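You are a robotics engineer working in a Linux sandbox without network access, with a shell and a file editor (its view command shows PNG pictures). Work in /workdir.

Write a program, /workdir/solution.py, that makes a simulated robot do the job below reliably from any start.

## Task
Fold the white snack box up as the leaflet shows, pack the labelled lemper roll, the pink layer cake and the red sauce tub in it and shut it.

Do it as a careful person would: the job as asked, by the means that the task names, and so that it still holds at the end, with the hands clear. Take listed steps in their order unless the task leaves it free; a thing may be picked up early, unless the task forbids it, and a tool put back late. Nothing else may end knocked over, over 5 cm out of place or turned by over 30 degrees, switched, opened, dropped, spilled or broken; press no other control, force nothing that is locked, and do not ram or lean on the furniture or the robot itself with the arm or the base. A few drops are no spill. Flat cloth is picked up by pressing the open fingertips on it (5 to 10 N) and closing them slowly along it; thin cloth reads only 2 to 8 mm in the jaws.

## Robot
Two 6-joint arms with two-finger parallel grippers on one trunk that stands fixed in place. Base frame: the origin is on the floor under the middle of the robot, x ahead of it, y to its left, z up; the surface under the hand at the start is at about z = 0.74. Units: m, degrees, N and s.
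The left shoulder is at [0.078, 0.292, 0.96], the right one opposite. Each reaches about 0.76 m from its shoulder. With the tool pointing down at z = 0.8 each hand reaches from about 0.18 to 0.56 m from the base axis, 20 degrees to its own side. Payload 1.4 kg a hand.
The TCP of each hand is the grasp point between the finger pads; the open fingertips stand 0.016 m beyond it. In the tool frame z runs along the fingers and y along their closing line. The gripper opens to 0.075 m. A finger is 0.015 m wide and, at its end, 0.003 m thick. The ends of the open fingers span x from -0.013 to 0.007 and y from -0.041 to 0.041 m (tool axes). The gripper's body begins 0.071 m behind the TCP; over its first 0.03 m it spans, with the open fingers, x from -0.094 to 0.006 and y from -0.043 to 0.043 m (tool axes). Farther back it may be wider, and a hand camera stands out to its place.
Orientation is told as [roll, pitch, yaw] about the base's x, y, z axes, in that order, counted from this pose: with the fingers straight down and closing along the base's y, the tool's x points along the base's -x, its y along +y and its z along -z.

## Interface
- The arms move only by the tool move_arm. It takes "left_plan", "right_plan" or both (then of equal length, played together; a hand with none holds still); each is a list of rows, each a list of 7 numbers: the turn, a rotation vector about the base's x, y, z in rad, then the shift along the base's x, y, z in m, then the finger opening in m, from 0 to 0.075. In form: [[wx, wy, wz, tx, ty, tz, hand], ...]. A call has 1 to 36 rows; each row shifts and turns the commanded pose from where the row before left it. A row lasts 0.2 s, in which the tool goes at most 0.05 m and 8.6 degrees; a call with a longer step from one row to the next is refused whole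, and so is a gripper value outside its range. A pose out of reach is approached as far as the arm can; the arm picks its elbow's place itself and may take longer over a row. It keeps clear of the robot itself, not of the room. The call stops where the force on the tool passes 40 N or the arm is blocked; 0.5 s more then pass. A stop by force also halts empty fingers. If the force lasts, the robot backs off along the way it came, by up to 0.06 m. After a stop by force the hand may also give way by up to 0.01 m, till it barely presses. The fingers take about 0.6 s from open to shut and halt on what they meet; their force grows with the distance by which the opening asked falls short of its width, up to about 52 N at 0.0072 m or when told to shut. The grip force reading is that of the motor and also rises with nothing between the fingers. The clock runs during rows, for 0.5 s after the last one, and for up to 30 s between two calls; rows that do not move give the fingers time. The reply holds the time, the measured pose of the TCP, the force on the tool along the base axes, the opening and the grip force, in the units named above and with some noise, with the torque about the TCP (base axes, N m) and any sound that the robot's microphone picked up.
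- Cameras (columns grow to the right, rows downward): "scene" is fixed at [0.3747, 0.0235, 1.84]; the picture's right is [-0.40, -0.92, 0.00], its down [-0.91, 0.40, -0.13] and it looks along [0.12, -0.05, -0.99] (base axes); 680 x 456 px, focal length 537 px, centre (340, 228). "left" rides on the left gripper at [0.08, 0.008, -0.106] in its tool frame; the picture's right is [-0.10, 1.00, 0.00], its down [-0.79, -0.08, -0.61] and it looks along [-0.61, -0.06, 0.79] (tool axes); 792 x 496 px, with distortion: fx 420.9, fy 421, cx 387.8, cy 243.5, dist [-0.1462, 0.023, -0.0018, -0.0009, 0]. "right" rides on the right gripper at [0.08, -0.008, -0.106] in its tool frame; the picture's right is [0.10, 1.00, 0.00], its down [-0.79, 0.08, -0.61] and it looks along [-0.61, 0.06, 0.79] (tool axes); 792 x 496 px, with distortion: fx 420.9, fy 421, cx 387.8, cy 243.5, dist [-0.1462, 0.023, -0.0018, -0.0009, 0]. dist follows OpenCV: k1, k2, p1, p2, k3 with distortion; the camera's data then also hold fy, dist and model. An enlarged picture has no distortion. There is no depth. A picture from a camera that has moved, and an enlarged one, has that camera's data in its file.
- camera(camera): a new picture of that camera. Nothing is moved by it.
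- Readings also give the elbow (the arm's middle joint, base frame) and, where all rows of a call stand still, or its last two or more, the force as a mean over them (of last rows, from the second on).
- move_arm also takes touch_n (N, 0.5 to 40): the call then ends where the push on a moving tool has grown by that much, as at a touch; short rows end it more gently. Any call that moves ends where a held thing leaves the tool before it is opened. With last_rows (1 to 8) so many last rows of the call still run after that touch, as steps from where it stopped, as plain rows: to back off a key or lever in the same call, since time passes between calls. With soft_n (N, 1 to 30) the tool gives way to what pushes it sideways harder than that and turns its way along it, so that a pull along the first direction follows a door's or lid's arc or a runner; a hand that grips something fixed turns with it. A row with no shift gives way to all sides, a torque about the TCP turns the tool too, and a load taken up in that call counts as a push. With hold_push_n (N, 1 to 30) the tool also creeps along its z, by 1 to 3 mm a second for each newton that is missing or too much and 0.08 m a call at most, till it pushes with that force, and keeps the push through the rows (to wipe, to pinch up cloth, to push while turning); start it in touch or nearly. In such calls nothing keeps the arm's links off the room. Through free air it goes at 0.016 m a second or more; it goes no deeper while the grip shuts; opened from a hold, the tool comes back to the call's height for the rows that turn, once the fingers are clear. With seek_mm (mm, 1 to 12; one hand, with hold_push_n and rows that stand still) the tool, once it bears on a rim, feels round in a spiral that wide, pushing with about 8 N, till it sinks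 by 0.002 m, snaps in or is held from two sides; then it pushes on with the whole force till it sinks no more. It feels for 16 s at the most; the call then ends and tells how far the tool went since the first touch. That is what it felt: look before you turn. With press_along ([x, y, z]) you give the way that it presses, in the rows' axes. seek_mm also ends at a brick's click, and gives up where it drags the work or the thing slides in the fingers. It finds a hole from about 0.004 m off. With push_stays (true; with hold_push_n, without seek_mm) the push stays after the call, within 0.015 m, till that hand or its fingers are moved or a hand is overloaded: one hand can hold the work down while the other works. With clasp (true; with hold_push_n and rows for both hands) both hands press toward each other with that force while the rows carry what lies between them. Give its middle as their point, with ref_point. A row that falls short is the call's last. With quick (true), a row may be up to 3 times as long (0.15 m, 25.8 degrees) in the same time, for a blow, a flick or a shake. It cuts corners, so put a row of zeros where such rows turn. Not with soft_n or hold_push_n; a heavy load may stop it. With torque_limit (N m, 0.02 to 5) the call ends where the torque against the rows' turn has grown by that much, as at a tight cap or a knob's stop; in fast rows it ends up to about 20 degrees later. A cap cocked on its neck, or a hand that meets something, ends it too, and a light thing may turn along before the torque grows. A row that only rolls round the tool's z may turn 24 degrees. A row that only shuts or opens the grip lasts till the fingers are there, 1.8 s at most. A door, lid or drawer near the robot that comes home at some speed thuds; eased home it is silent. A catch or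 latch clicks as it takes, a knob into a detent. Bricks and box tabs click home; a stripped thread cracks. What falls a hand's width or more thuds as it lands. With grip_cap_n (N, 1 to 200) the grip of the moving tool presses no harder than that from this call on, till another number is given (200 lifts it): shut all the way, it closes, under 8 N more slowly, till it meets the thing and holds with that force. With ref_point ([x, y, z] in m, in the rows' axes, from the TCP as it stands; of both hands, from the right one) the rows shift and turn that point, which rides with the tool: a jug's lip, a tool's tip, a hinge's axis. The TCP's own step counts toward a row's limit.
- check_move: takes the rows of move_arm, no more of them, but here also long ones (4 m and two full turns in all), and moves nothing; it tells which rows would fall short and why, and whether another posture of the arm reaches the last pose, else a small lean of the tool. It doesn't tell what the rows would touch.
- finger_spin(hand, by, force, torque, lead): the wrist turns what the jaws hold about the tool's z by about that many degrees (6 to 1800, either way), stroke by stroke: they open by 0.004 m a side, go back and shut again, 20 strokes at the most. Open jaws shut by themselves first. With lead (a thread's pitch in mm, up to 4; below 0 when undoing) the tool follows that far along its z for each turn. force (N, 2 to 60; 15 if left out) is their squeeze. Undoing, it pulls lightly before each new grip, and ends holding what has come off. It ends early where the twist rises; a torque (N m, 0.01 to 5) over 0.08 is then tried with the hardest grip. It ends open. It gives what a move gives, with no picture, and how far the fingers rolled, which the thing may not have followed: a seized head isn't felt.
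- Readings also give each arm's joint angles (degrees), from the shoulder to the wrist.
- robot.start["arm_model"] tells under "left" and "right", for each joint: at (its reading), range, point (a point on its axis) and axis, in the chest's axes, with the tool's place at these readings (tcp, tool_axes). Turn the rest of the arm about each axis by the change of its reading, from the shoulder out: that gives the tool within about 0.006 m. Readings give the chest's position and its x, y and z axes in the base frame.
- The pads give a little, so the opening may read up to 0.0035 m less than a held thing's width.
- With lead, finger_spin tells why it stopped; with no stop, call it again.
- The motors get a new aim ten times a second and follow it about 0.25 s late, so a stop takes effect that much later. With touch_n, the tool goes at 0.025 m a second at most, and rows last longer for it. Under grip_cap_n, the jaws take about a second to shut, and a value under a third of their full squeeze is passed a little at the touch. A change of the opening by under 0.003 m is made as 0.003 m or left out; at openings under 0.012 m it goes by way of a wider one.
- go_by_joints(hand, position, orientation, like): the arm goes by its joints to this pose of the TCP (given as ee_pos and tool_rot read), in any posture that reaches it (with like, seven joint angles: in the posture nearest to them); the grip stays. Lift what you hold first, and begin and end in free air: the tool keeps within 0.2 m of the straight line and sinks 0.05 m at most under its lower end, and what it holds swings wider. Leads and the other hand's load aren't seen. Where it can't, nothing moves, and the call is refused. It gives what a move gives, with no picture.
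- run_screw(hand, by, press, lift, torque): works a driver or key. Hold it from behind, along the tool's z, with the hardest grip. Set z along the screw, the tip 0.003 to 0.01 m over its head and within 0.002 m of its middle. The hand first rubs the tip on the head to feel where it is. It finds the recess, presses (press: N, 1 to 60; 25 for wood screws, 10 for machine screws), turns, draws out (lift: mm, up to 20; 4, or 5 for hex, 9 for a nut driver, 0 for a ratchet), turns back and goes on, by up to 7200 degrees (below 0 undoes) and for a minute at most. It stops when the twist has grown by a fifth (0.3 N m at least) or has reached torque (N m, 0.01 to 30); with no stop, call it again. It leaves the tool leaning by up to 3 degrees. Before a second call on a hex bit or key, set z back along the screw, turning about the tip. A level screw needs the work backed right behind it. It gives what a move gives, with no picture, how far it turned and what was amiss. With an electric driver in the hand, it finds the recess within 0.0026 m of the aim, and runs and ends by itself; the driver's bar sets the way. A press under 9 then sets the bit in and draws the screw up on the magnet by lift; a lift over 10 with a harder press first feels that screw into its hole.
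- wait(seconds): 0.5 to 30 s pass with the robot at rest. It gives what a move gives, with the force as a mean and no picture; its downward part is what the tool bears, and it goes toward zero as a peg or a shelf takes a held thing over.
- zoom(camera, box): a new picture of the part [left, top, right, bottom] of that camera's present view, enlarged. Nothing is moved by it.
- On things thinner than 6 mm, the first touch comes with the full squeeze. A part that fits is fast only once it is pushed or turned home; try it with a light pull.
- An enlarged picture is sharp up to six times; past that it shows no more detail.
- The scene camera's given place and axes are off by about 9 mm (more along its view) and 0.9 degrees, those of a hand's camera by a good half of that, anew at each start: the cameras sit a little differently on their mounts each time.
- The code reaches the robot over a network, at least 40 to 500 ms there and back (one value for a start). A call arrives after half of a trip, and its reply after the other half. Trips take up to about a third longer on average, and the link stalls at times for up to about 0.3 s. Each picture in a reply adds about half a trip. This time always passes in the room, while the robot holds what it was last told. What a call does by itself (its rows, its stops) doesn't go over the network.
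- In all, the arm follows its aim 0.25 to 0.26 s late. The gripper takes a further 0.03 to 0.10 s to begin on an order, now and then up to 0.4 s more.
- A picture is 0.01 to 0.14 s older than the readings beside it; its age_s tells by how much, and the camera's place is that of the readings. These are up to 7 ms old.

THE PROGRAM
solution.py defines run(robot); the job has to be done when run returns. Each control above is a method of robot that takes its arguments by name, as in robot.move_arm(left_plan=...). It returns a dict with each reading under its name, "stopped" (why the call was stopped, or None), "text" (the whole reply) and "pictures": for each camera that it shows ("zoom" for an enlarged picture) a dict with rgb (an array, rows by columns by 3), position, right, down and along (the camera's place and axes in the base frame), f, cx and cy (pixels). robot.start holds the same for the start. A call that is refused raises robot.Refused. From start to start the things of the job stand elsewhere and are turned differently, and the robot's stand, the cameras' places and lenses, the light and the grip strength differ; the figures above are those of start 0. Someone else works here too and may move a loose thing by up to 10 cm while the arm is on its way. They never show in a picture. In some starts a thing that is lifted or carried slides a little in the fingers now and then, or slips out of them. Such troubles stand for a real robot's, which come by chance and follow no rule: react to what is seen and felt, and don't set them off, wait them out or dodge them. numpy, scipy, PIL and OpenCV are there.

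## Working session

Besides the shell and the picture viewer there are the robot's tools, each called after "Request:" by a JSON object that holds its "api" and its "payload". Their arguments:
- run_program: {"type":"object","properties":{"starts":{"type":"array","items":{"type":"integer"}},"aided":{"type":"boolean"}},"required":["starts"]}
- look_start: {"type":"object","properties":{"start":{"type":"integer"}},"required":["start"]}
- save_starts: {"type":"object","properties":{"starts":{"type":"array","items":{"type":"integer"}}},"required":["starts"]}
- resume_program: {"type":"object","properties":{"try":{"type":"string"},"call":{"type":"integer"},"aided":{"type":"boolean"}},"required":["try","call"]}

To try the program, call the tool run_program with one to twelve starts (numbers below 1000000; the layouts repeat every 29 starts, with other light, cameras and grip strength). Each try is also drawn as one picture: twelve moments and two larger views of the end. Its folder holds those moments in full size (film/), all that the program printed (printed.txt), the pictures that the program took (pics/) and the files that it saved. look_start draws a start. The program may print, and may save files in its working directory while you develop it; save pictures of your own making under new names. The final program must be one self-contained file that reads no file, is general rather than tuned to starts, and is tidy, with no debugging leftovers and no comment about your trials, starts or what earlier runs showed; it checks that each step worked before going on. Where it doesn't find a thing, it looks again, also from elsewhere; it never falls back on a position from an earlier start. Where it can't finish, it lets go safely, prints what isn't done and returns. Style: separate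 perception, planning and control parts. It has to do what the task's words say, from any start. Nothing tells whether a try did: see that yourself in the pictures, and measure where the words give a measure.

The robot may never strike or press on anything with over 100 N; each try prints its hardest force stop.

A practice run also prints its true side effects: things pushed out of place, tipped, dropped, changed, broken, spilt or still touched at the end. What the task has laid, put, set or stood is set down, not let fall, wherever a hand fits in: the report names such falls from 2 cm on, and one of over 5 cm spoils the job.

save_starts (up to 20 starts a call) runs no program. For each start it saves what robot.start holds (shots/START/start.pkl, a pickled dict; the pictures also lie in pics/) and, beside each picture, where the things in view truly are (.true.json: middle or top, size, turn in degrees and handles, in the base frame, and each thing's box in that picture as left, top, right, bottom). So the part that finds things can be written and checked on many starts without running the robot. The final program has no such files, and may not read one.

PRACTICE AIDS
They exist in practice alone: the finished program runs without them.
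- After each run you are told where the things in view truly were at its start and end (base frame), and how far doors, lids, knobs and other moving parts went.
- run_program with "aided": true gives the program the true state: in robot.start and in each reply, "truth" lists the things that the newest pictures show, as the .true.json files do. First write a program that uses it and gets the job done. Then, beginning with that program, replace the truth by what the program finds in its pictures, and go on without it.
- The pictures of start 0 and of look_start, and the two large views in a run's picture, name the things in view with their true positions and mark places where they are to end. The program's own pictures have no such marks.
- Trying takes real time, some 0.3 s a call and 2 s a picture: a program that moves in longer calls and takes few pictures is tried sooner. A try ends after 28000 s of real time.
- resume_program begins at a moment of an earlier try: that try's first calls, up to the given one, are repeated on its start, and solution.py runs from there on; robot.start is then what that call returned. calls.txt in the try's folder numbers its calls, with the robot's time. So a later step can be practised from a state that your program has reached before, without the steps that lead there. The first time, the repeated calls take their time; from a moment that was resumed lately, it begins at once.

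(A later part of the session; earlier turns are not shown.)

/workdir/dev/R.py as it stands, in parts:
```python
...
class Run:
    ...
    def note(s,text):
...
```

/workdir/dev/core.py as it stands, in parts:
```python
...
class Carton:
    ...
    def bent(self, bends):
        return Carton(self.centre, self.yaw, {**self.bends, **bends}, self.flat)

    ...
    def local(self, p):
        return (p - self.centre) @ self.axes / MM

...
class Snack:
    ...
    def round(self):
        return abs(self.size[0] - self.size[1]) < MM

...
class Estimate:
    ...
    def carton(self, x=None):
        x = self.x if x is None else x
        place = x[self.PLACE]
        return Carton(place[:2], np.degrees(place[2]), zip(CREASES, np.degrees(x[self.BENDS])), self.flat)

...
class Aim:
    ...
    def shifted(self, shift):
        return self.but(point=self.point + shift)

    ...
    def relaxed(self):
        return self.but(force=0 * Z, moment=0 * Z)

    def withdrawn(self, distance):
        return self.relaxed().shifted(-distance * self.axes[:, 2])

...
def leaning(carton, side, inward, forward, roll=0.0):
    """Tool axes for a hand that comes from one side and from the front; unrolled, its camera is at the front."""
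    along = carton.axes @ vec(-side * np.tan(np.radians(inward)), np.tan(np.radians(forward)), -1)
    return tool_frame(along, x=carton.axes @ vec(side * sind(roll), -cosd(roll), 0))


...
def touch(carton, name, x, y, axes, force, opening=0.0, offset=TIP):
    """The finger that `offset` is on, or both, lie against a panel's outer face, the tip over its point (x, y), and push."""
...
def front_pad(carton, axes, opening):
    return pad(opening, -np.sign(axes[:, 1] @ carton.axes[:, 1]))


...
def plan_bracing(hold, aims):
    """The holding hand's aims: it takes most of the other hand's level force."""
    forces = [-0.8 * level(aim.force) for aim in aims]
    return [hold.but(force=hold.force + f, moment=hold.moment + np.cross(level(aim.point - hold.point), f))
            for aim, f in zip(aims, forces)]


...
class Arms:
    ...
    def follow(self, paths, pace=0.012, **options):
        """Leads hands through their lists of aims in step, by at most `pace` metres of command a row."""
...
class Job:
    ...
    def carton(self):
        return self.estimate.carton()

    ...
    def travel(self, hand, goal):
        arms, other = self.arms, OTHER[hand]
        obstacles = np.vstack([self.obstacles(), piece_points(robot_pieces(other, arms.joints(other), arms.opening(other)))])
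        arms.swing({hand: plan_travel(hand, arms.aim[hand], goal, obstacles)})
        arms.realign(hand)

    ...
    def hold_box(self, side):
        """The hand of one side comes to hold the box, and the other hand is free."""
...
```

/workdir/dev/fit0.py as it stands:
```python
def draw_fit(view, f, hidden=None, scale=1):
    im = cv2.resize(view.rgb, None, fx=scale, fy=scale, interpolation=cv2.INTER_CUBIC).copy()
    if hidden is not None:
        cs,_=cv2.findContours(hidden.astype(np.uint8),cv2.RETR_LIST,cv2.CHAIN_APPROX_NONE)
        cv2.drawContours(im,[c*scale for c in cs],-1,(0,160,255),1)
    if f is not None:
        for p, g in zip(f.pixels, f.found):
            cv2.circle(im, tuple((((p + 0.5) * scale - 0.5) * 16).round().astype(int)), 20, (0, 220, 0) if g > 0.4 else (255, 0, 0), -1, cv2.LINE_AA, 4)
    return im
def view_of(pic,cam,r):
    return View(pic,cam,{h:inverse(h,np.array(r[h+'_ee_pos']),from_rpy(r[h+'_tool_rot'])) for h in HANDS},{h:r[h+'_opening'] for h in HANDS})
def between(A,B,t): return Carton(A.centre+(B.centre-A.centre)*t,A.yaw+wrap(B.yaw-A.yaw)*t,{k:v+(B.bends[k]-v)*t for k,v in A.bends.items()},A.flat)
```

```bash
cd /workdir; cat src/c_vision.py
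```

```text
# ----------------------------------------------------------------------------
# Perception
# ----------------------------------------------------------------------------
class View:
    """A picture and the camera that took it."""

    def __init__(self, picture, camera, joints, openings):
        self.camera, self.joints, self.openings = camera, dict(joints), dict(openings)
        self.rgb = np.asarray(picture['rgb'])
        self.place = np.array(picture['position'], float)
        u, _, vt = np.linalg.svd(np.column_stack([picture['right'], picture['down'], picture['along']]))
        self.axes = u @ vt
        self.given = (self.place, self.axes)
        self.focal = vec(picture['f'], picture.get('fy', picture['f']))
        self.centre = vec(picture['cx'], picture['cy']) - 0.5
        self.lens = np.array(picture.get('dist', np.zeros(5)), float)
        self.size = vec(*self.rgb.shape[1::-1])
        self.shade = cv2.GaussianBlur(self.rgb[..., 1:].mean(2).astype(np.float32), (0, 0), 0.6)

    def project(self, points):
        """Pixels and depths of points; the depth is zero for points far outside the view."""
        c = (np.asarray(points) - self.place) @ self.axes
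        x, y = np.moveaxis(c[..., :2] / np.maximum(c[..., 2:], 1e-3), -1, 0)
        r2 = x * x + y * y
        k1, k2, p1, p2, _ = self.lens
        scale = 1 + k1 * np.minimum(r2, 2.5) + k2 * np.minimum(r2, 2.5) ** 2
        bent = np.stack([x * scale + 2 * p1 * x * y + p2 * (r2 + 2 * x * x),
                         y * scale + p1 * (r2 + 2 * y * y) + 2 * p2 * x * y], -1)
        bent = np.where((r2 < 2.5)[..., None], bent, np.stack([x, y], -1) * scale[..., None])
        return bent * self.focal + self.centre, np.where(r2 < 2.5, c[..., 2], 0.0)

    def rays(self, pixels):
        matrix = np.array([[self.focal[0], 0, self.centre[0]], [0, self.focal[1], self.centre[1]], [0, 0, 1]])
        flat = cv2.undistortPointsIter(np.asarray(pixels, float).reshape(-1, 1, 2), matrix, self.lens, None, None,
                                       (cv2.TERM_CRITERIA_COUNT, 20, 0))[:, 0]
        return np.column_stack([flat, np.ones(len(flat))]) @ self.axes.T

    def on_level(self, pixels, z):
        d = self.rays(pixels)
        return self.place + d * ((z - self.place[2]) / np.minimum(d[:, 2:], -1e-6))

    def inside(self, pixels, border=3):
        return ((pixels >= border) & (pixels < self.size - 1 - border)).all(-1)

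    def cover(self, pieces, grow=0):
        """Mask of the pixels that convex pieces hide."""
        mask = np.zeros(self.rgb.shape[:2], np.uint8)
        for corners in pieces:
            pairs = (corners[:, None] + (corners - corners[:, None]) * np.linspace(0, 0.5, 4)[:, None, None, None])
            points = pairs.reshape(-1, 3)
            points = points[(points - self.place) @ self.axes[:, 2] > 0.02]
            if len(points) > 2:
                pixels = np.clip(self.project(points)[0], -4000, 4000).round().astype(np.int32)
                cv2.fillConvexPoly(mask, cv2.convexHull(pixels), 1)
        if grow:
            mask = cv2.dilate(mask, cv2.getStructuringElement(cv2.MORPH_ELLIPSE, (2 * grow + 1, 2 * grow + 1)))
        return mask > 0


def edge_samples(spacing=4.0):
    """Points along all cut edges and both sides of all creases: panel, panel across the crease, place, direction."""
    lines = [(name, name, a, b) for name in NAMES for cut in PANELS[name].cuts for a, b in zip(cut, cut[1:])]
    for name in CREASES:
        panel = PANELS[name]
        away, ends = panel.away[:2], panel.hull[abs((panel.hull - panel.crease[:2]) @ panel.away[:2]) < 0.5]
        a, b = sorted(ends, key=lambda end: end @ panel.axis[:2])
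        lines += [(name, panel.parent, a - away, b - away), (panel.parent, name, b + away, a + away)]
    rows = []
    for name, beyond, a, b in lines:
        n = int(round(np.linalg.norm(b - a) / spacing))
        rows += [(NAMES.index(name), NAMES.index(beyond), *(a + (b - a) * (k + 0.5) / n), HALF_CARD, *unit(b - a), 0) for k in range(n)]
    rows = np.array(rows)
    return rows[:, 0].astype(int), rows[:, 1].astype(int), rows[:, 2:5], rows[:, 5:8]


EDGE_PANEL, EDGE_BEYOND, EDGE_POINT, EDGE_ALONG = edge_samples()
EDGE_CUT = EDGE_BEYOND == EDGE_PANEL


def behind_card(frames, origin, points, sign):
    """Whether a panel lies between the points and the origin (sign -1) or beyond the points (sign 1)."""
    hit = np.zeros(len(points), bool)
    for name in NAMES:
        R, t = frames[name]
        o, p = (origin - t) @ R / MM, (points - t) @ R / MM
        face = HALF_CARD + np.copysign(HALF_CARD, o[2] - HALF_CARD)
        drop = o[2] - p[:, 2]
        share = (o[2] - face) / np.where(abs(drop) < 1e-9, 1e-9, drop)
        cross = o[:2] + (p[:, :2] - o[:2]) * share[:, None]
        hull = PANELS[name].hull
        side = np.roll(hull, -1, 0) - hull
        inward = np.column_stack([-side[:, 1], side[:, 0]]) / np.linalg.norm(side, axis=1)[:, None]
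        within = (cross @ inward.T - (hull * inward).sum(1) > -0.3).all(1)
        hit |= within & (share > 0) & (sign * (share - 1) * np.linalg.norm(p - o, axis=1) > 1.0)
    return hit


def carton_edges(view, carton, hidden):
    """The edge samples that the view should show: points, pixels, outward normals, numbers, whether dark lies outside,
    weights. A crease counts where it is part of the carton's outline."""
    frames = carton.frames()
    axes = np.array([frames[n][0] for n in NAMES])
    R, t = axes[EDGE_PANEL], np.array([frames[n][1] for n in NAMES])[EDGE_PANEL]
    middle = np.einsum('nij,nj->ni', R, EDGE_POINT) * MM + t
    along, normal = np.einsum('nij,nj->ni', R, EDGE_ALONG), R[:, :, 2]
    outward = np.cross(along, normal)
    sight = view.place - middle
    sight /= np.linalg.norm(sight, axis=1)[:, None]
    facing = (sight * normal).sum(1)
    points = middle + normal * np.sign(facing)[:, None] * HALF_CARD * MM
    pixels, depth = view.project(points)
    step = view.project(points + along * MM)[0] - pixels
    across = np.column_stack([step[:, 1], -step[:, 0]]) / (np.linalg.norm(step, axis=1)[:, None] + 1e-9)
    across *= np.sign(((view.project(points + outward * MM)[0] - pixels) * across).sum(1))[:, None]
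    outline = (facing < -0.15) & ((sight * axes[EDGE_BEYOND, :, 2]).sum(1) > 0)
    keep = (depth > 0.02) & view.inside(pixels) & np.where(EDGE_CUT, abs(facing) > 0.08, outline)
    keep[keep] &= ~hidden[tuple(pixels[keep].round().astype(int).T[::-1])]
    keep[keep] &= ~behind_card(frames, view.place, points[keep], -1)
    dark = keep.copy()
    dark[keep] = ~behind_card(frames, view.place, (points + outward * np.where(EDGE_CUT, MM, 3 * MM)[:, None])[keep], 1)
    keep &= EDGE_CUT | dark
    weight = np.minimum(np.linalg.norm(step, axis=1)[keep] * 4 / 6, 1)
    return points[keep], pixels[keep], across[keep], np.flatnonzero(keep), dark[keep], weight


def edge_candidates(shade, pixels, across, reach):
    """Steps in brightness along each normal: their offsets and their signed heights (bright inside is positive)."""
    offsets = np.arange(-reach - 2, reach + 3, dtype=np.float32)
    line = pixels[:, None] + across[:, None] * offsets[:, None]
    side = np.column_stack([across[:, 1], -across[:, 0]])[:, None]
    profile = sum(cv2.remap(shade, (line + side * k).astype(np.float32), None, cv2.INTER_LINEAR,
                            borderMode=cv2.BORDER_REPLICATE) for k in (-1.2, 0, 1.2)) / 3
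    slope = profile[:, :-2] - profile[:, 2:]
    bright = np.maximum(profile[:, :-2], profile[:, 2:])[:, 1:-1] + 8
    sign = np.sign(slope[:, 1:-1])
    before, here, after = slope[:, :-2] * sign, slope[:, 1:-1] * sign, slope[:, 2:] * sign
    peak = (here > before) & (here >= after)
    shift = 0.5 * (after - before) / np.maximum(2 * here - before - after, 1e-6)
    return offsets[2:-2] + np.where(peak, shift, 0), np.where(peak, slope[:, 1:-1] / bright, 0)


FINGER_OUTLINE = np.array([(10.5, 21.9, -60.1), (7.3, 6.2, -13.7), (6.1, 2.15, 14.0), (4.2, 0, 15.9), (-8.2, 0, 14.3),
                           (-37.9, 0, -27.6)])
LINK_MASSES = (1.47, 0.98, 0.47, 0.4, 0.6)


def finger_edges(opening):
    """Points on the outline of both fingers and the outline's direction there, in the tool frame."""
    counts = (24, 12, 2, 6, 20)
    points = np.vstack([a + np.outer(np.linspace(0.08, 0.92, n), b - a)
                        for a, b, n in zip(FINGER_OUTLINE, FINGER_OUTLINE[1:], counts)]) * MM + Y * opening / 2
    along = np.repeat([unit(d) for d in np.diff(FINGER_OUTLINE, axis=0)], counts, 0)
    flip = vec(1, -1, 1)
    return np.vstack([points, points * flip]), np.vstack([along, -along * flip])


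def gravity_torques(hand, q):
    _, R, joints, axes = arm_links(hand, q)
    centres = [*((joints[1:4] + joints[2:5]) / 2), joints[4], joints[4] + 0.07 * R[:, 2]]
    moments = [np.cross(c - joints, -9.81 * m * Z) * (np.arange(6) < k)[:, None]
               for k, c, m in zip(range(2, 7), centres, LINK_MASSES)]
    return (sum(moments) * axes).sum(1)


def pixel_pull(view, points, pixels, across):
    """How far each pixel moves along its normal for each metre that its point moves along x, y, z."""
    return np.stack([((view.project(points + e * 1e-4)[0] - pixels) * across).sum(1) / 1e-4 for e in (X, Y, Z)], 1)


def settle_on_edges(J, offset, strength, weight, sigmas, information, deviation):
    """Step of the parameters that lays predicted edges on found ones, matching ever more narrowly."""
    step = np.zeros(J.shape[1])
    for sigma in np.repeat(sigmas, 2):
        like = strength * np.exp(-0.5 * ((offset - (J @ step)[:, None]) / sigma) ** 2)
        total = like.sum(1)
        target = (like * offset).sum(1) / (total + 1e-9)
        found = total / (total + 0.15)
        w = weight * found / (2 * sigma) ** 2
        H = J.T @ (J * w[:, None]) + information
        step = np.linalg.solve(H, J.T @ (w * target) - information @ deviation)
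    return step, H, found


WIDE_SEARCH = ((70, (35, 25, 18, 12)), (25, (10, 7, 5)), (10, (3, 2)), (4, (1.3, 1, 1)))


class Estimate:
    """What is known of the cameras' mounts, the joints' offsets and the carton, with its covariance."""
    MOUNT = {'left': slice(0, 6), 'right': slice(6, 12), 'scene': slice(12, 18)}
    OFFSETS = {'left': slice(18, 24), 'right': slice(24, 30)}
    PLACE, BENDS, SIZE = slice(30, 33), slice(33, 33 + len(CREASES)), 33 + len(CREASES)

    def __init__(self):
        self.x, self.flat = np.zeros(self.SIZE), 'base'
        hand = [0.004, 0.004, 0.006] + [0.007] * 3
        offsets = list(np.radians([0.8, 1.0, 1.3, 2.2, 1.3, 1.8]))
        self.cov = np.diag(np.square(2 * hand + [0.007, 0.007, 0.012] + [0.012] * 3 + 2 * offsets + [1e-4] * (self.SIZE - 30)))

    def carton(self, x=None):
        x = self.x if x is None else x
        place = x[self.PLACE]
        return Carton(place[:2], np.degrees(place[2]), zip(CREASES, np.degrees(x[self.BENDS])), self.flat)

    def reset(self, i, value, spread):
        self.x[i] = value
        self.cov[i, :] = self.cov[:, i] = 0
        self.cov[i, i] = spread ** 2

    def expect_place(self, centre, yaw, shift, twist):
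        for i, value, spread in zip(range(30, 33), (*centre[:2], np.radians(yaw)), (shift, shift, np.radians(twist))):
            self.reset(i, value, spread)

    def doubt_place(self, shift, twist):
        self.cov[self.PLACE, self.PLACE] += np.diag(np.square([shift, shift, np.radians(twist)]))

    def expect_bend(self, crease, degrees, spread):
        self.reset(33 + CREASES.index(crease), np.radians(degrees), np.radians(spread))

    def doubt_bends(self, creases, spread):
        for crease in creases:
            i = 33 + CREASES.index(crease)
            self.cov[i, i] += np.radians(spread) ** 2

    def mount_spread(self, hand):
        return np.sqrt(np.diag(self.cov)[self.MOUNT[hand]][:3].mean())

    def joint_error(self, hand, q, x=None):
        return (self.x if x is None else x)[self.OFFSETS[hand]] + JOINT_GIVE * gravity_torques(hand, q)

    def aim_view(self, view, x=None):
        """Puts the view where its camera truly is; gives the derivative of that pose (shift, turn) by the state."""
        x = self.x if x is None else x
        mount = x[self.MOUNT[view.camera]]
        G = np.zeros((6, self.SIZE))
        if view.camera == 'scene':
            view.place, view.axes = view.given[0] + mount[:3], exp_rot(mount[3:]) @ view.given[1]
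            G[:, self.MOUNT['scene']] = np.eye(6)
            return G
        hand, q = view.camera, view.joints[view.camera]
        p0, R0 = forward(hand, q)
        p, R, joints, axes = arm_links(hand, q + self.joint_error(hand, q, x))
        view.place = p + R @ ((view.given[0] - p0) @ R0 + mount[:3])
        view.axes = R @ exp_rot(mount[3:]) @ R0.T @ view.given[1]
        G[:, self.MOUNT[hand]] = np.kron(np.eye(2), R)
        G[:, self.OFFSETS[hand]] = np.vstack([np.cross(axes, view.place - joints).T, axes.T])
        return G

    def robot_cover(self, view):
        """The pixels that the arms may hide."""
        self.aim_view(view)
        mask = np.zeros(view.rgb.shape[:2], bool)
        for hand in HANDS:
            q = view.joints[hand] + self.joint_error(hand, view.joints[hand])
            p, R = forward(hand, q)
            pieces = robot_pieces(hand, q, view.openings[hand])
            if hand == view.camera:
                mask |= view.cover(pieces[:5] + [slider_piece(view.openings[hand], hand) @ R.T + p], 7)
            else:
                mask |= view.cover(pieces, 5)
        return mask

    def learn_mount(self, view):
        """Finds a hand camera's place on its gripper from the outline of the fingers; tells how well that fits."""
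        hand, part = view.camera, self.MOUNT[view.camera]
        shade = cv2.GaussianBlur(view.rgb[..., 0].astype(np.float32), (0, 0), 0.6)
        information, x, q = np.linalg.inv(self.cov), self.x.copy(), view.joints[hand]
        local, along = finger_edges(view.openings[hand])
        for reach, sigmas in WIDE_SEARCH:
            G = self.aim_view(view, x)
            p, R = forward(hand, q + self.joint_error(hand, q, x))
            points = local @ R.T + p
            pixels = view.project(points)[0]
            run = view.project(points + along @ R.T * MM)[0] - pixels
            across = np.column_stack([-run[:, 1], run[:, 0]]) / np.linalg.norm(run, axis=1)[:, None]
            offset, height = edge_candidates(shade, pixels, across, reach)
            pull = pixel_pull(view, points, pixels, across)
            J = np.zeros((len(points), self.SIZE))
            J[:, part] = -np.hstack([pull, np.cross(points - view.place, pull)]) @ G[:, part]
            step, H, found = settle_on_edges(J, offset, np.clip((-height - 0.08) / 0.2, 0, 1), 2.0, sigmas,
                                             information, x - self.x)
            x += step
        if found.mean() > 0.55:
            self.x, self.cov = x, np.linalg.inv(H)
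        return found.mean()

    def fit_carton(self, view, hidden, start, search):
        """Fits the state to the carton's edges in a view, beginning at the state `start`."""
        wobble = vec(*[0.001] * 3, *[0.003] * 3) * (0.2 if view.camera == 'scene' else 1.0)
        information = np.zeros((self.SIZE + 6,) * 2)
        information[:-6, :-6], information[-6:, -6:] = np.linalg.inv(self.cov), np.diag(wobble ** -2)
        x, mean = np.r_[start, np.zeros(6)], np.r_[self.x, np.zeros(6)]
        for reach, sigmas in search:
            G = np.hstack([self.aim_view(view, x), np.eye(6)])
            view.place, view.axes = view.place + x[-6:-3], exp_rot(x[-3:]) @ view.axes
            carton = self.carton(x)
            points, pixels, across, sample, dark, weight = carton_edges(view, carton, hidden)
            if len(points) < 12:
                return None
            offset, height = edge_candidates(view.shade, pixels, across, reach)
            pull = pixel_pull(view, points, pixels, across)
            frames = carton.frames()
            hinges = np.array([frames[c][0] @ PANELS[c].crease * MM + frames[c][1] for c in CREASES])
            axes = np.array([frames[c][0] @ PANELS[c].axis for c in CREASES])
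            J = -np.hstack([pull, np.cross(points - view.place, pull)]) @ G
            J[:, self.PLACE] = np.column_stack([pull[:, :2], np.cross(points - carton.centre, pull)[:, 2]])
            moved = MOVED_BY[EDGE_PANEL[sample]] - MOVED_BY[NAMES.index(self.flat)]
            J[:, self.BENDS] = (np.cross(axes, points[:, None] - hinges) * pull[:, None]).sum(2) * moved
            step, H, found = settle_on_edges(J, offset, edge_strength(height, dark), weight, sigmas, information, x - mean)
            x += step
        return Fit(x[:-6], np.linalg.inv(H)[:-6, :-6], pixels, found, weight)

    def scan_bend(self, view, hidden, crease, angles):
        """For each angle of a crease, how strongly the view shows the edges that would follow from it."""
        self.aim_view(view)
        column, evidence = CREASES.index(crease), []
        moved = MOVED_BY[:, column] != MOVED_BY[NAMES.index(self.flat), column]
        for angle in angles:
            points, pixels, across, sample, dark, weight = carton_edges(view, self.carton().bent({crease: angle}), hidden)
            own = moved[EDGE_PANEL[sample]] & EDGE_CUT[sample]
            if own.sum() < 4:
                evidence.append(0.0)
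                continue
            slack = np.clip(0.0025 * view.focal[0] / np.linalg.norm(points[own] - view.place, axis=1), 1.5, 8)[:, None]
            offset, height = edge_candidates(view.shade, pixels[own], across[own], 16)
            like = (edge_strength(height, dark[own]) * np.exp(-0.5 * (offset / slack) ** 2)).max(1)
            evidence.append(weight[own] @ (like - 0.3))
        return np.array(evidence)

    def scan_outline(self, view, tints, hidden, crease, angles):
        """For each angle of a crease, how much more card than table the view shows within the carton's outline."""
        gain = (1.0 * tints['pale'] - tints['wood']) * ~hidden
        return np.array([gain[view.cover(self.carton().bent({crease: angle}).pieces())].sum() for angle in angles])

    def accept(self, fit):
        self.x, self.cov = fit.x, (fit.cov + fit.cov.T) / 2


def edge_strength(height, dark):
    return np.where(dark[:, None], np.clip((height - 0.08) / 0.25, 0, 1), np.clip((abs(height) - 0.025) / 0.08, 0, 1))


class Fit:
    """A state of the estimate with its covariance, and the share of the expected edges that it finds in a view."""

    def __init__(self, x, cov, pixels, found, weight):
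        self.x, self.cov, self.pixels, self.found, self.weight = x, cov, pixels, found, weight
        self.score = found @ weight / weight.sum()


MAP_CORNER, MAP_CELL = vec(-0.1, -0.9), 0.004
MAP_POINTS = np.moveaxis(np.mgrid[:275, :425, :1], 0, -1)[:, :, 0] * MAP_CELL + vec(*MAP_CORNER, TABLE)


def table_map(view, image):
    """The image as it lies on the table's level; rows run along x, columns along y."""
    pixels, depth = view.project(MAP_POINTS)
    return cv2.remap(image.astype(np.float32), pixels.astype(np.float32), None, cv2.INTER_LINEAR) * (depth > 0)


def round_kernel(radius):
    return cv2.getStructuringElement(cv2.MORPH_ELLIPSE, (2 * int(radius) + 1,) * 2)


def find_carton(view, hidden, guess, twists):
    """The carton, shifted and turned so that its outline best matches the pale area of a view, and how well it does."""
    rgb = cv2.GaussianBlur(view.rgb.astype(np.float32), (0, 0), 0.7)
    white = np.percentile(rgb.min(2), 92)
    pale = table_map(view, np.clip((rgb.min(2) / white - 0.58) / 0.1, -1, 1) * ~hidden).astype(np.float32)
    half, best = 82, (-np.inf, guess)
    for twist in twists:
        carton = Carton(guess.centre, guess.yaw + twist, guess.bends, guess.flat)
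        shape = np.zeros((2 * half + 1,) * 2, np.uint8)
        for corners in carton.pieces():
            cells = (view.on_level(view.project(corners)[0], TABLE) - guess.centre)[:, 1::-1] / MAP_CELL + half
            cv2.fillConvexPoly(shape, cv2.convexHull((cells * 16).round().astype(np.int32)), 1, shift=4)
        rim = cv2.dilate(shape, np.ones((7, 7), np.uint8)) - shape
        band = shape - cv2.erode(shape, np.ones((7, 7), np.uint8))
        template = (band / band.sum() + shape / shape.sum() - 2 * (rim / rim.sum())).astype(np.float32) / 4
        score = cv2.matchTemplate(pale, template, cv2.TM_CCORR)
        i, j = np.unravel_index(score.argmax(), score.shape)
        if score[i, j] > best[0]:
            best = (score[i, j], Carton(MAP_POINTS[i + half, j + half], carton.yaw, guess.bends, guess.flat))
    return best[::-1]


TINTS = {'pale': [(0.0, 0.0)], 'wood': [(0.29, -0.22)], 'pink': [(0.72, 0.25), (0.32, 0.15)], 'red': [(0.68, -0.17)],
         'green': [(-0.05, -0.4)], 'lilac': [(0.11, 0.11)]}


def card_colour(view, hidden, carton):
    pixels, depth = view.project(carton_points(carton))
    columns, rows = pixels[view.inside(pixels) & (depth > 0)].round().astype(int).T
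    return np.median(view.rgb[rows, columns][~hidden[rows, columns]], 0) + 4


def tint_masks(view, white):
    """Sorts the pixels by their red and blue against their green, with the card's colour as white."""
    rgb = (cv2.GaussianBlur(view.rgb.astype(np.float32), (0, 0), 0.8) + 4) / white
    ratios = np.log(rgb[..., ::2] / rgb[..., 1:2])
    nearest = np.argmin([np.min([((ratios - tint) ** 2).sum(2) for tint in shades], 0) for shades in TINTS.values()], 0)
    return {name: nearest == i for i, name in enumerate(TINTS)}


class Tabletop:
    """The table as far as it has been seen: its extent, its bare places and the large things on it."""

    def __init__(self):
        self.bare = self.covered = self.extent = np.zeros(MAP_POINTS.shape[:2], bool)
        self.fixtures = np.zeros((0, 3))

    def add(self, view, tints, hidden):
        near = np.linalg.norm(MAP_POINTS - view.place, axis=2) < (9 if view.camera == 'scene' else 0.55)
        wood = cv2.morphologyEx(tints['wood'].astype(np.uint8), cv2.MORPH_OPEN, round_kernel(2)) > 0
        self.bare = self.bare | (table_map(view, wood & ~hidden) > 0.5) & near
        self.covered = self.covered | (table_map(view, ~wood & ~hidden) > 0.5) & near

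    def conclude(self, carton):
        blank = np.zeros(self.bare.shape, np.uint8)
        blank[self.cells(carton_points(carton))] = 1
        blank = cv2.dilate(blank, round_kernel(5))
        solid = cv2.morphologyEx(self.bare.astype(np.uint8), cv2.MORPH_OPEN, round_kernel(4)) > 0
        labels = cv2.connectedComponents((cv2.dilate(solid.astype(np.uint8), round_kernel(8)) | blank))[1]
        table = (labels == labels[self.cells(carton.centre)]) & solid
        extent = cv2.fillConvexPoly(0 * blank, cv2.convexHull(cv2.findNonZero(table.astype(np.uint8))), 1)
        large = cv2.morphologyEx((self.covered & ~self.bare & (blank == 0)).astype(np.uint8), cv2.MORPH_OPEN, round_kernel(9))
        large &= cv2.erode(extent, round_kernel(4)) & (MAP_POINTS[..., 0] > 0.27)
        self.extent = cv2.distanceTransform(extent, cv2.DIST_L2, 5) * MAP_CELL
        self.fixtures = MAP_POINTS[::2, ::2][large[::2, ::2] > 0]

    @staticmethod
    def cells(points):
        cells = ((points[..., :2] - MAP_CORNER) / MAP_CELL).round().astype(int)
        return tuple(np.moveaxis(np.clip(cells, 0, np.array(MAP_POINTS.shape[:2]) - 1), -1, 0))

    def inset(self, points):
        """How far points lie inside the table's edge."""
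        return self.extent[self.cells(points)]

    def overrun(self, carton, clearance=0.012):
        """How far the carton would have to come nearer to keep clear of what stands behind it."""
        points = carton_points(carton)[::3]
        behind = self.fixtures[self.fixtures[:, 0] > 0.55]
        beside = abs(points[:, None, 1] - behind[:, 1]) < clearance
        return np.max((points[:, None, 0] + clearance - behind[:, 0])[beside], initial=0.0)

    def obstacles(self):
        """Points of the large things, taken to rise steeply from their feet."""
        return np.vstack([self.fixtures[::3] + vec(0.6, 0, 1) * h for h in (0, 0.03, 0.06, 0.1, 0.15, 0.2)])


def fit_snack(view, gains, snack):
    """Shifts and turns a snack till its face and its body cover the most gain; gives it and its mean gain."""
    def gain(pose):
        moved = snack.at((*pose[:2], snack.foot[2]), pose[2])
        outlines = [view.project(moved.placed(part))[0] for part in (snack.body, snack.face)]
        corner = np.maximum(outlines[0].min(0).astype(int), 0)
        window = np.s_[corner[1]:max(int(outlines[0][:, 1].max()) + 2, 0), corner[0]:max(int(outlines[0][:, 0].max()) + 2, 0)]
        parts = np.zeros(gains[0][window].shape, np.uint8)
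        if not parts.size:
            return -1.0
        for i, outline in enumerate(outlines):
            cv2.fillConvexPoly(parts, cv2.convexHull(((outline - corner) * 16).round().astype(np.int32)), i + 1, shift=4)
        area = max(cv2.contourArea(cv2.convexHull(outlines[0].astype(np.float32))), (parts > 0).sum())
        return sum(g[window][parts == i + 1].sum() for i, g in enumerate(gains)) / area

    moves = [sign * step for step in np.diag([1.0, 1.0, 1500.0])[:2 if snack.round else 3] for sign in (1, -1)]
    starts = [vec(*snack.foot[:2], yaw) for yaw in ([0] if snack.round else range(0, 180, 45))]
    results = []
    for pose in starts:
        best = gain(pose)
        for step in (0.012, 0.006, 0.003, 0.0015, 0.0007):
            for _ in range(8):
                score, trial = max(((gain(pose + move * step), pose + move * step) for move in moves), key=lambda pair: pair[0])
                if score <= best:
                    break
                best, pose = score, trial
        results.append((best, *pose))
    score, x, y, yaw = max(results)
    return snack.at((x, y, snack.foot[2]), yaw), score


def snack_seeds(view, own, snack, tabletop):
    """The places of the largest patches of a snack's colour that are not too large for it."""
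    count, labels, _, centres = cv2.connectedComponentsWithStats(cv2.dilate(own.astype(np.uint8), round_kernel(4)))
    seeds = []
    for i in range(1, count):
        foot = view.on_level(centres[i], TABLE + snack.size[2] / 2)[0] - Z * snack.size[2] / 2
        area = (own & (labels == i)).sum() * (np.linalg.norm(foot - view.place) / view.focal[0]) ** 2
        if tabletop.inset(foot) > 0 and 0.04 < area / snack.size[:2].prod() < 2.5:
            seeds.append((area, *foot))
    return [foot for _, *foot in sorted(seeds)[-4:]]


def find_snack(view, tints, hidden, card, snack, tabletop, in_place):
    """The snack where a view shows it, and how well it fits; `card` masks the carton, whose white is no label.
    Looked for only `in_place`, it may have its colour washed out by a highlight."""
    own, pale = tints[snack.colour] & ~hidden, tints['pale'] & ~card | tints['lilac']
    if snack.face_colour == 'pale':
        faint = own | tints['red'] | tints['pale'] & card
        gains = [1.0 * own + 0.1 * pale - tints['wood'], 1.0 * pale + 0.5 * faint - 0.5 * tints['wood']]
    else:
        own = own | pale & in_place
        layers = tints[snack.colour] | tints['green']
        gains = [0.4 * ~(tints['wood'] | tints['pale'] & card) + 0.25 * layers - 0.3 * tints['wood'],
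                 1.2 * own + 0.3 * tints[snack.colour] - 0.5]
    gains, best = [g * ~hidden for g in gains], (None, 0.0)
    for foot in [snack.foot] if in_place else snack_seeds(view, own, snack, tabletop):
        found, score = fit_snack(view, gains, snack.at(foot, 0))
        inside = view.cover([found.placed(found.body)])
        if own[inside].sum() > inside.sum() * (0.06 if snack.colour == 'green' else 0.22) and score > best[1]:
            best = (found, score)
    return best
```

```bash
cd /workdir; cat dev/H.py; for s in 69 73 75; do echo "=== $s"; awk '/^== 14/,0' runs/094_start$s/log.txt | cut -c1-260 | head -40; done
```

```text
"""harness for experiments on the simulator"""
import pickle,sys,time
from core import *
import core
from PIL import Image
np.set_printoptions(precision=1,suppress=True,linewidth=200)
exec(open('/workdir/dev/fit0.py').read())
SHORT={'front wall':'front','back wall':'back','lid':'lid','tuck flap':'flap'}
for w,s in (('right',1),('left',-1)):
    for a,b in (('front ear',)*2,('back ear',)*2,('outer wall','outer'),('wall top','rim'),('inner wall','inner'),('lid wing','wing')): SHORT[w+' '+a]=(b,s)
def tag(k): return k if isinstance(k,str) else ''.join(w[0] for w in k[0].split())+'+-'[k[1]<0]
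class Spy:
    def __init__(s,robot,n=0,start=None,true=None,box=None):
        s.r=robot; s.n=n; s.start=robot.start if start is None else start; s.true=true or {}; s.box=box; s.things={}; s.Refused=robot.Refused; s.log=[]; s.take(robot.start)
    def take(s,r):
        s.seen=set()
        for t in r.get('truth',()):
            if 'now' in t: s.true[SHORT[t['name'][16:]]]=t['now']; s.seen.add(SHORT[t['name'][16:]])
            elif t['name']=='white snack box': s.box=t
            else: s.things[t['name']]=t
    def __getattr__(s,name):
        def call(**k):
            s.n+=1; r=getattr(s.r,name)(**k); s.take(r)
            if 'left_ee_pos' in r:
                s.time=r['time_s']
                for l in r['text'].split('\n'):
                    if not l.startswith(('left_','right_','chest','time','stops so far','left joints','right joints')): print('  NOTE',s.n,l[:200])
            return r
        return call
    def angles(s,*keys): return ' '.join('%s=%.1f%s'%(tag(k),s.true[k],'' if k in s.seen else '?') for k in (keys or CREASES) if k in s.true and (keys or abs(s.true[k])>0.7))
    def place(s): return 'box %s yaw %s tilt %s'%((np.array(s.box['centre'])*1e3).round().astype(int),s.box['yaw'],s.box['tilt']) if s.box else ''
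class Lab:
    def __init__(s,robot,mark=None):
        if mark:
            m=pickle.load(open(f'/workdir/marks/{mark}.pkl','rb')); s.spy=Spy(robot,m['n'],m['start'],m['true'],m['box']); s.E=m['E']; vars(s.E).setdefault('flat','base'); s.extra=m['extra']
            s.J=Job(s.spy); s.A=s.J.arms; s.I=s.J.eyes; s.J.estimate=s.A.estimate=s.I.estimate=s.E; vars(s.A).update(m['A']); vars(s.J).update(m.get('J',{}))
        else:
            s.spy=Spy(robot); s.J=Job(s.spy); s.E=s.J.estimate; s.A=s.J.arms; s.I=s.J.eyes; s.extra={}
        s.k=0; s.keys=(); s.last={}; s.J.note=s.note
    def mark(s,name):
        pickle.dump(dict(n=s.spy.n,start=s.spy.start,true=s.spy.true,box=s.spy.box,E=s.E,extra=s.extra,J={k:v for k,v in vars(s.J).items() if k not in('robot','estimate','arms','eyes','note')},A={k:v for k,v in vars(s.A).items() if k not in('robot','estimate')}),open(f'/workdir/marks/{name}.pkl','wb')); print('MARK',name,s.spy.n)
    def show(s,text='',*keys,hands=HANDS):
        C=s.E.carton(); out=''
        for h in hands:
            a=s.A.actual(h); out+=' %s %s F%s'%(h[0],C.local(a.point),a.force@C.axes)
        print('#%d %s%s | %s'%(s.spy.n,text,out,s.spy.angles(*keys)))
    def note(s,text):
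        ch=[k for k in CREASES if k in s.spy.true and abs(s.spy.true[k]-s.last.get(k,0))>0.6]; s.last.update({k:s.spy.true[k] for k in ch}); C=s.E.carton(); out=''
        for h in HANDS:
            a=s.A.actual(h); p=C.local(a.point)
            if np.abs(p).max()<260: out+=' %s(%d,%d,%d)F(%.0f,%.0f,%.0f)o%.0f'%(h[0],*p.round(),*(a.force@C.axes),s.A.opening(h)*1e3)
        b=s.spy.box; e='' if not b else ' box d(%.0f,%.0f,%.0f)%s'%(*C.local(np.array(b['centre']))[:2],wrap(b['yaw']-C.yaw),' tilt%d'%b['tilt'] if b['tilt'] else '')
        print('#%d %s%s%s | %s'%(s.spy.n,text,out,e,s.spy.angles(*ch) if ch else ''))
    def cheat(s,spread=0.7):
        for k,v in s.spy.true.items(): s.E.expect_bend(k,v,spread)
    def keep(s,view,fit=None):
        s.k+=1; Image.fromarray(draw_fit(view,fit,s.E.robot_cover(view))).save('fit%02d.png'%s.k)
    def report(s):
        C=s.E.carton(); print('   est',(C.centre[:2]*1e3),round(C.yaw,1),s.spy.place(),'|',' '.join('%s=%.1f'%(tag(k),v) for k,v in C.bends.items() if abs(v)>0.7))
    def expect(s,C):
        s.E.flat=C.flat; s.E.expect_place(C.centre,C.yaw,0.01,2)
        for k,v in C.bends.items(): s.E.expect_bend(k,v,2)
        return C
    def sync(s,C=None):
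        """true bends, place by the camera"""
        s.I.view('scene'); s.cheat(); 
        if s.spy.box: s.E.expect_place(np.array(s.spy.box['centre']),s.spy.box['yaw'],0.01,2)
        v=s.I.close_up(carton_points(s.E.carton())); s.cheat(); f=s.I.refine(v,least=0.3); s.keep(v,f); print('   fit',f and round(f.score,2),end=''); s.report(); return s.E.carton()

def frame(C,head,lean,roll):
    d=lambda a:C.axes@vec(cosd(a),sind(a),0)
    z=pointing(d(head),lean); R=turn(np.cross(-Z,z)/max(np.linalg.norm(np.cross(-Z,z)),1e-9),lean)
    return tool_frame(z,x=R@d(roll))
=== 69
== 14 bend the tuck flap
[80s 0.76 w221]#287 looked box d(-8,14,1) | 
[81s 0.76 w221]#288 looked box d(-8,14,1) | 
[82s 0.76 w214][83s 0.76 w201]#294 looked l(-93,-11,55)F(-0,-1,-9)o9 box d(-9,13,1) | i-=90.1
#298 flap turned l(-91,-13,55)F(-0,-1,-10)o9 r(49,29,198)F(-1,4,1)o2 box d(-9,13,1) | flap=75.4
#299 flap pushed l(-93,-12,55)F(-0,-1,-10)o9 r(49,14,171)F(-1,4,-6)o31 box d(-9,13,1) | lid=6.5 flap=117.9
[84s 0.52 w199]#301 measured flap 79.5 true flap=64.0 l(-92,-11,54)F(-0,-1,-10)o9 r(91,-27,218)F(-2,2,-1)o30 box d(-9,14,1) | back=89.7 lid=1.1 flap=64.0
MARK 14 call 301 t=635
== 15 bend the right wing
[85s 0.67 w196]#302 looked l(-92,-10,54)F(-0,-1,-10)o9 r(91,-27,218)F(-2,2,-1)o30 box d(-8,14,1) | 
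      est/true flap 76/64
#305 wing pushed l(-92,-11,54)F(-0,-0,-10)o9 r(64,45,112)F(-3,1,0)o39 box d(-9,14,1) | lid=-4.5 w+=138.6
#306 wing squeezed l(-93,-11,54)F(-0,-0,-10)o9 r(57,61,112)F(-2,1,-1)o6 box d(-9,14,1) | lid=0.1 w+=172.0
[86r 0.69 w149]#308 measured w+ 90.9 true w+=90.9 l(-93,-11,54)F(-0,-0,-10)o9 r(139,20,143)F(1,0,1)o63 box d(-10,14,1) | w+=90.9
MARK 15 call 308 t=658
== 16 bend the left wing
[87s 0.67 w223]#313 looked l(-96,-64,102)F(0,2,-2)o20 r(91,-14,49)F(1,-1,-9)o9 box d(-8,13,1) | i+=92.1 r-=89.0
#315 wing pushed l(-64,54,118)F(2,-1,-0)o42 r(90,-16,49)F(1,1,-10)o9 box d(-9,5,4) | lid=5.5 o+=90.2 w-=23.0
#316 wing squeezed l(-56,65,114)F(2,0,-1)o0 r(90,-16,49)F(1,1,-10)o9 box d(-9,5,4) | lid=2.7
[88l 0.15 w145 REJECTED]#318 measured w- 26.0 true w-=20.7 l(-141,24,144)F(0,1,1)o64 r(88,-17,49)F(1,2,-11)o9 box d(-11,-0,7) | back=91.1 w-=20.7
!! check_bend:1970 < fold_wing:2363 < <lambda>:2430
#318 setback: a panel has sprung back to 26 degrees l(-141,24,144)F(0,1,1)o64 r(88,-17,49)F(1,2,-11)o9 box d(-11,-0,7) | 
Trying again, for a panel has sprung back to 26 degrees.
[89s 0.65 w232]#321 looked r(91,-10,49)F(1,2,-10)o9 box d(-7,16,1) | lid=1.6 flap=62.9
      est/true flap 72/63
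#323 wing pushed l(-60,50,121)F(1,0,-0)o42 r(92,-9,49)F(1,1,-10)o9 box d(-3,24,-2) | lid=-0.6 w-=18.3
#324 wing squeezed l(-58,70,122)F(4,-0,-3)o3 r(95,-9,49)F(1,1,-11)o9 box d(-1,23,-2) | lid=1.5 w-=3.1
[90l 0.25 w168 REJECTED]#326 measured w- 100. true w-=19.3 l(-141,23,145)F(1,1,-0)o63 r(95,-9,49)F(1,1,-11)o9 box d(-1,23,-2) | w-=19.3
MARK 16 call 326 t=717
== 17 shut the lid
[91s 0.69 w230]#327 looked l(-148,10,145)F(1,1,-0)o63 r(89,-11,49)F(1,2,-11)o9 box d(-8,16,1) | 
      est/true w- 98/19
[92l 0.59 w42]#329 looked l(-45,20,233)F(2,1,-1)o68 r(89,-11,49)F(1,2,-11)o9 box d(-8,16,1) | 
      est/true w- 98/19
#330 astride l(-38,41,146)F(1,-1,-3)o42 r(89,-11,49)F(1,1,-10)o9 box d(-8,16,1) | lid=0.6 flap=46.4
#333 lid 54 l(-22,-6,132)F(2,1,-8)o38 box d(23,-4,9) | lid=19.8 flap=43.3 o+=89.6? r+=87.2?
#334 lid 62 l(-17,-9,129)F(3,2,-10)o38 box d(29,-2,10) | lid=23.4
#335 lid 70 l(-15,-9,128)F(5,4,-14)o38 box d(31,-1,10) | lid=24.2 flap=44.9
#336 lid 78 l(-10,-5,126)F(6,5,-16)o39 box d(34,4,10) | lid=26.3 flap=46.0
#337 lid 86 l(-4,0,124)F(6,6,-17)o40 box d(38,13,9) | back=90.1 lid=29.8 flap=45.1
=== 73
== 14 bend the tuck flap
[79s 0.71 w276]#282 looked box d(-12,-0,1) | 
[80s 0.71 w276]#283 looked box d(-12,-0,1) | 
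[81s 0.71 w259][82s 0.75 w267]#289 looked l(-92,-10,54)F(-1,-4,-8)o9 box d(-12,-1,2) | i-=90.7
#293 flap turned l(-94,-9,54)F(-1,-4,-7)o9 r(47,27,198)F(-1,3,1)o2 box d(-12,-1,2) | lid=-0.3 flap=75.5
#294 flap pushed l(-93,-10,55)F(-1,-2,-8)o9 r(57,4,137)F(-1,2,-2)o30 box d(-12,-1,2) | lid=-1.1
[83s 0.74 w281]#296 measured flap 62.2 true flap=59.7 l(-93,-9,55)F(-1,-2,-8)o9 r(89,-27,217)F(0,-0,0)o30 box d(-12,0,2) | back=89.7 flap=59.7
MARK 14 call 296 t=697
== 15 bend the right wing
[84s 0.76 w279]#297 looked l(-92,-9,55)F(-1,-2,-8)o9 r(89,-28,217)F(0,-0,0)o30 box d(-12,-0,1) | 
#300 wing pushed l(-92,-10,54)F(-1,-2,-9)o9 r(61,44,115)F(-2,1,-0)o41 box d(-12,-1,1) | lid=-4.7 w+=140.5
#301 wing squeezed l(-92,-10,54)F(-1,-2,-9)o9 r(55,59,113)F(-2,1,-1)o7 box d(-12,-1,1) | lid=1.0 w+=172.0
[85r 0.73 w149]#303 measured w+ 90.9 true w+=91.9 l(-93,-10,54)F(-1,-2,-9)o9 r(139,23,143)F(1,-0,1)o63 box d(-13,-1,1) | w+=91.9
MARK 15 call 303 t=722
== 16 bend the left wing
[86s 0.75 w259]#308 looked l(-95,-60,100)F(-1,-3,3)o20 r(92,-11,53)F(0,0,-10)o9 box d(-12,-0,1) | i+=90.1 r-=88.8
#310 wing pushed l(-60,58,117)F(0,-2,1)o42 r(89,-13,52)F(1,2,-11)o9 box d(-13,-7,4) | lid=7.5 w-=23.1
#311 wing squeezed l(-53,67,116)F(1,-0,-1)o0 r(90,-13,52)F(1,2,-11)o9 box d(-13,-7,4) | lid=4.0 flap=59.0 w-=25.9
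[87l 0.12 w175 REJECTED]#313 measured w- 111. true w-=21.9 l(-137,26,143)F(-2,-1,1)o63 r(88,-14,52)F(1,2,-11)o9 box d(-16,-12,7) | back=91.1 w-=21.9
MARK 16 call 313 t=759
== 17 shut the lid
[88s 0.30 w240 REJECTED][89s 0.72 w76][90s 0.70 w232]#317 looked r(92,-4,52)F(1,2,-12)o9 box d(-12,8,1) | lid=1.5
[91l 0.33 w35 REJECTED]#319 looked l(-42,30,238)F(1,-0,-0)o67 r(92,-4,52)F(1,2,-12)o9 box d(-12,9,1) | 
      est/true w- 111/22
#320 astride l(-37,48,144)F(0,-2,-1)o42 r(93,-4,52)F(1,2,-12)o9 box d(-12,10,-0) | lid=0.6 flap=44.5
  NOTE 321 stopped in row 7 (left hand): the held thing left the tool; the commanded pose is now the measured one
#325 lid 54 l(-17,-8,133)F(2,1,-8)o37 box d(25,-16,11) | lid=20.1 flap=41.4 r+=89.3?
#326 lid 62 l(-13,-11,129)F(3,2,-10)o38 box d(29,-16,11) | lid=23.7
#327 lid 70 l(-9,-10,128)F(4,4,-13)o38 box d(31,-14,11) | lid=24.8 flap=43.1
#328 lid 78 l(-5,-7,126)F(5,5,-16)o39 box d(35,-10,11) | lid=26.9 flap=43.7
#329 lid 86 l(1,-2,125)F(6,6,-17)o39 box d(38,-2,11) | back=90.3 lid=29.5
#330 lid 94 l(7,6,123)F(6,5,-17)o40 box d(44,6,10) | lid=31.9 w-=19.1
#331 lid 102 l(15,11,120)F(5,4,-17)o40 box d(50,14,9) | lid=34.5 w-=15.4
  NOTE 332 stopped in row 12 (left hand): the arm was blocked (hand on something outside); the commanded pose is now the measured one
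!! play:1696 < follow:1660 < shut_lid:2399 < <lambda>:2430
#332 setback: stopped in row 12 (left hand): the arm was blocked (hand on something outside); the commanded pose is now the measured one l(-4,33,111)F(0,0,0)o62 box d(47,-5,10) | back=91.0 lid=16.9 flap=66.0 r-=89.5 i-=89.9
Trying again, for stopped in row 12 (left hand): the arm was blocked (hand on something outside); the commanded pose is now the measured one.
[92s 0.16 w274 REJECTED][93s 0.59 w97][94s 0.50 w283]#338 looked box d(-11,43,1) | flap=59.8
      est/true w- 111/16, lid 1/17, flap 74/60
[95s 0.50 w279]#339 looked box d(-11,42,1) | 
=== 75
== 14 bend the tuck flap
[78s 0.75 w269]#303 looked box d(7,5,-1) | 
[79s 0.75 w272]#304 looked box d(7,5,-1) | 
[80s 0.74 w262][81s 0.78 w235]#310 looked l(-89,-12,50)F(-1,-3,-8)o9 box d(7,5,-1) | i-=91.7
#314 flap turned l(-90,-12,50)F(-1,-3,-8)o9 r(48,28,198)F(-1,4,0)o2 box d(7,5,-1) | flap=75.8
#315 flap pushed l(-90,-12,50)F(-1,-3,-8)o9 r(58,3,131)F(1,-1,-1)o30 box d(7,5,-1) | 
[82s 0.77 w240]#317 measured flap 63.6 true flap=60.0 l(-89,-12,50)F(-1,-3,-8)o9 r(90,-26,218)F(1,-1,0)o30 box d(7,6,-1) | back=89.4 flap=60.0
MARK 14 call 317 t=633
== 15 bend the right wing
[83s 0.77 w238]#318 looked l(-89,-12,50)F(-1,-3,-8)o9 r(90,-25,218)F(1,-1,0)o30 box d(7,6,-1) | 
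#321 wing pushed l(-86,-14,49)F(-1,-1,-9)o9 r(63,55,118)F(-2,-1,0)o39 box d(10,-2,-4) | lid=6.5 w+=24.4
#322 wing squeezed l(-86,-14,49)F(-1,-1,-9)o9 r(55,65,115)F(-1,-0,-1)o0 box d(10,-2,-4) | lid=3.0 flap=59.4 w+=27.4
[84r 0.16 w139 REJECTED]#324 measured w+ 118. true w+=24.3 l(-84,-14,49)F(-1,-1,-9)o9 r(139,24,144)F(1,0,1)o63 box d(13,-8,-7) | back=91.1 w+=24.3
MARK 15 call 324 t=656
== 16 bend the left wing
[85s 0.45 w256]#329 looked l(-97,-53,97)F(-0,-3,3)o20 r(91,7,53)F(-0,0,-11)o9 box d(6,7,-2) | i+=90.6 r-=87.8
      est/true w+ 123/24
#331 wing pushed l(-59,53,118)F(-0,-2,0)o42 r(89,6,52)F(-0,1,-11)o9 box d(4,-4,4) | lid=9.0 flap=58.8 o+=90.4 w-=4.8
#332 wing squeezed l(-54,65,113)F(0,-1,-0)o0 r(89,6,52)F(-0,1,-11)o9 box d(4,-4,4) | w-=6.2
[86l 0.17 w128 REJECTED]#334 measured w- 22.0 true w-=3.5 l(-138,24,140)F(-2,-1,2)o63 r(86,5,52)F(0,1,-11)o9 box d(2,-8,6) | lid=4.8 w-=3.5
!! check_bend:1970 < fold_wing:2363 < <lambda>:2430
#334 setback: a panel has sprung back to 22 degrees l(-138,24,140)F(-2,-1,2)o63 r(86,5,52)F(0,1,-11)o9 box d(2,-8,6) | 
Trying again, for a panel has sprung back to 22 degrees.
[87s 0.50 w253]#337 looked r(93,10,52)F(0,1,-11)o9 box d(8,4,0) | lid=1.4 w-=0.9?
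      est/true w+ 124/24
#339 wing pushed l(-59,44,112)F(0,0,1)o42 r(92,10,52)F(0,1,-11)o9 box d(7,8,-2) | lid=-3.2 w-=140.2
#340 wing squeezed l(-52,61,112)F(-0,-0,-0)o7 r(93,10,52)F(0,1,-11)o9 box d(8,8,-2) | lid=0.8 w-=172.0
[88l 0.58 w155]#342 measured w- 89.9 true w-=90.3 l(-137,18,138)F(-3,-0,2)o64 r(93,9,52)F(0,1,-11)o9 box d(9,8,-1) | back=90.0 w-=90.3
MARK 16 call 342 t=716
== 17 shut the lid
[89s 0.63 w248]#343 looked l(-139,11,138)F(-3,-0,2)o64 r(92,4,52)F(0,1,-11)o9 box d(7,2,-1) | 
      est/true w+ 125/24
[90l 0.53 w38]#345 looked l(-40,26,233)F(-1,0,1)o68 r(92,4,52)F(0,1,-11)o9 box d(7,2,-1) | lid=-0.9
      est/true w+ 125/24
#346 astride l(-16,32,176)F(1,1,-9)o40 r(93,5,52)F(0,0,-10)o9 box d(7,2,-1) | lid=4.3 flap=101.6
[91l 0.63 w31]#349 looked l(-39,27,231)F(-2,-0,2)o68 r(93,5,52)F(0,0,-10)o9 box d(7,2,-1) | lid=2.1 flap=60.0
      est/true w+ 125/24
#350 astride l(-38,37,138)F(0,-2,-1)o46 r(94,5,52)F(0,0,-10)o9 box d(7,1,-1) | lid=-1.0 flap=55.3
  NOTE 353 stopped in row 5 (left hand): the held thing left the tool; the commanded pose is now the measured one
#354 lid 54 l(-16,-7,134)F(2,1,-8)o37 box d(42,-14,6) | back=91.2 lid=19.4 flap=42.3 o+=89.6? r+=88.7?
```

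```bash
cd /workdir; cp -r src /tmp/src094; cat tools/ed.py; cat > solution.py <<'EOF'
import sys,os; sys.path.insert(0,'/workdir/dev')
from R import *
def plan(carton, side, x, y, stations):
    wing, axes = ('wing', side), leaning(carton, side, 52, 0, -90)
    aims = [touch(carton.bent({wing: t}), wing, side * x, y, axes, push, opening, front_pad(carton, axes, opening))
            for t, push, opening in stations]
    return aims
def run(robot):
    st=os.getcwd().split('start')[-1]
    side,mk={'69':(-1,15),'73':(-1,15),'75':(1,14)}[st]
    R=Run(robot,'094_start%s/%d'%(st,mk)); J=R.J
    J.hold_box(-side); hand=HAND_AT[side]; C=J.carton
    S=[(0,2,.064),(10,4,.064),(20,5,.064),(20,6,.064),(30,6,.064),(30,7,.064),(45,6,.064),(60,5.5,.064),(90,5,.064),(115,4.8,.06),(138,4.8,.04)]
    aims=plan(C,side,129,176,S)
    J.travel(hand,aims[0].relaxed().shifted(0.018*C.axes[:,1]).withdrawn(0.04)); J.arms.follow({hand:[aims[0].relaxed().shifted(0.018*C.axes[:,1])]})
    hold=J.arms.aim[OTHER[hand]]
    for s,a in zip(S,aims):
        J.arms.follow({hand:[a],OTHER[hand]:plan_bracing(hold,[a])}); R.note('%s aim%s'%(s[:2],C.local(a.point).round()))
    shut = Aim(C.on('lid', side * 52, 171, 3), aims[0].axes, 0.0)
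    J.arms.follow({hand:[shut]*10,OTHER[hand]:[hold]},grip_cap_n=20); R.note('sq')
EOF
```

```text
def sub(p,*pairs):
    p='/workdir/src/'+[f for f in __import__('os').listdir('/workdir/src') if f.startswith(p)][0]; s=open(p).read()
    for a,b in zip(pairs[::2],pairs[1::2]):
        assert s.count(a)==1,(p,a,s.count(a)); s=s.replace(a,b)
    open(p,'w').write(s)
```

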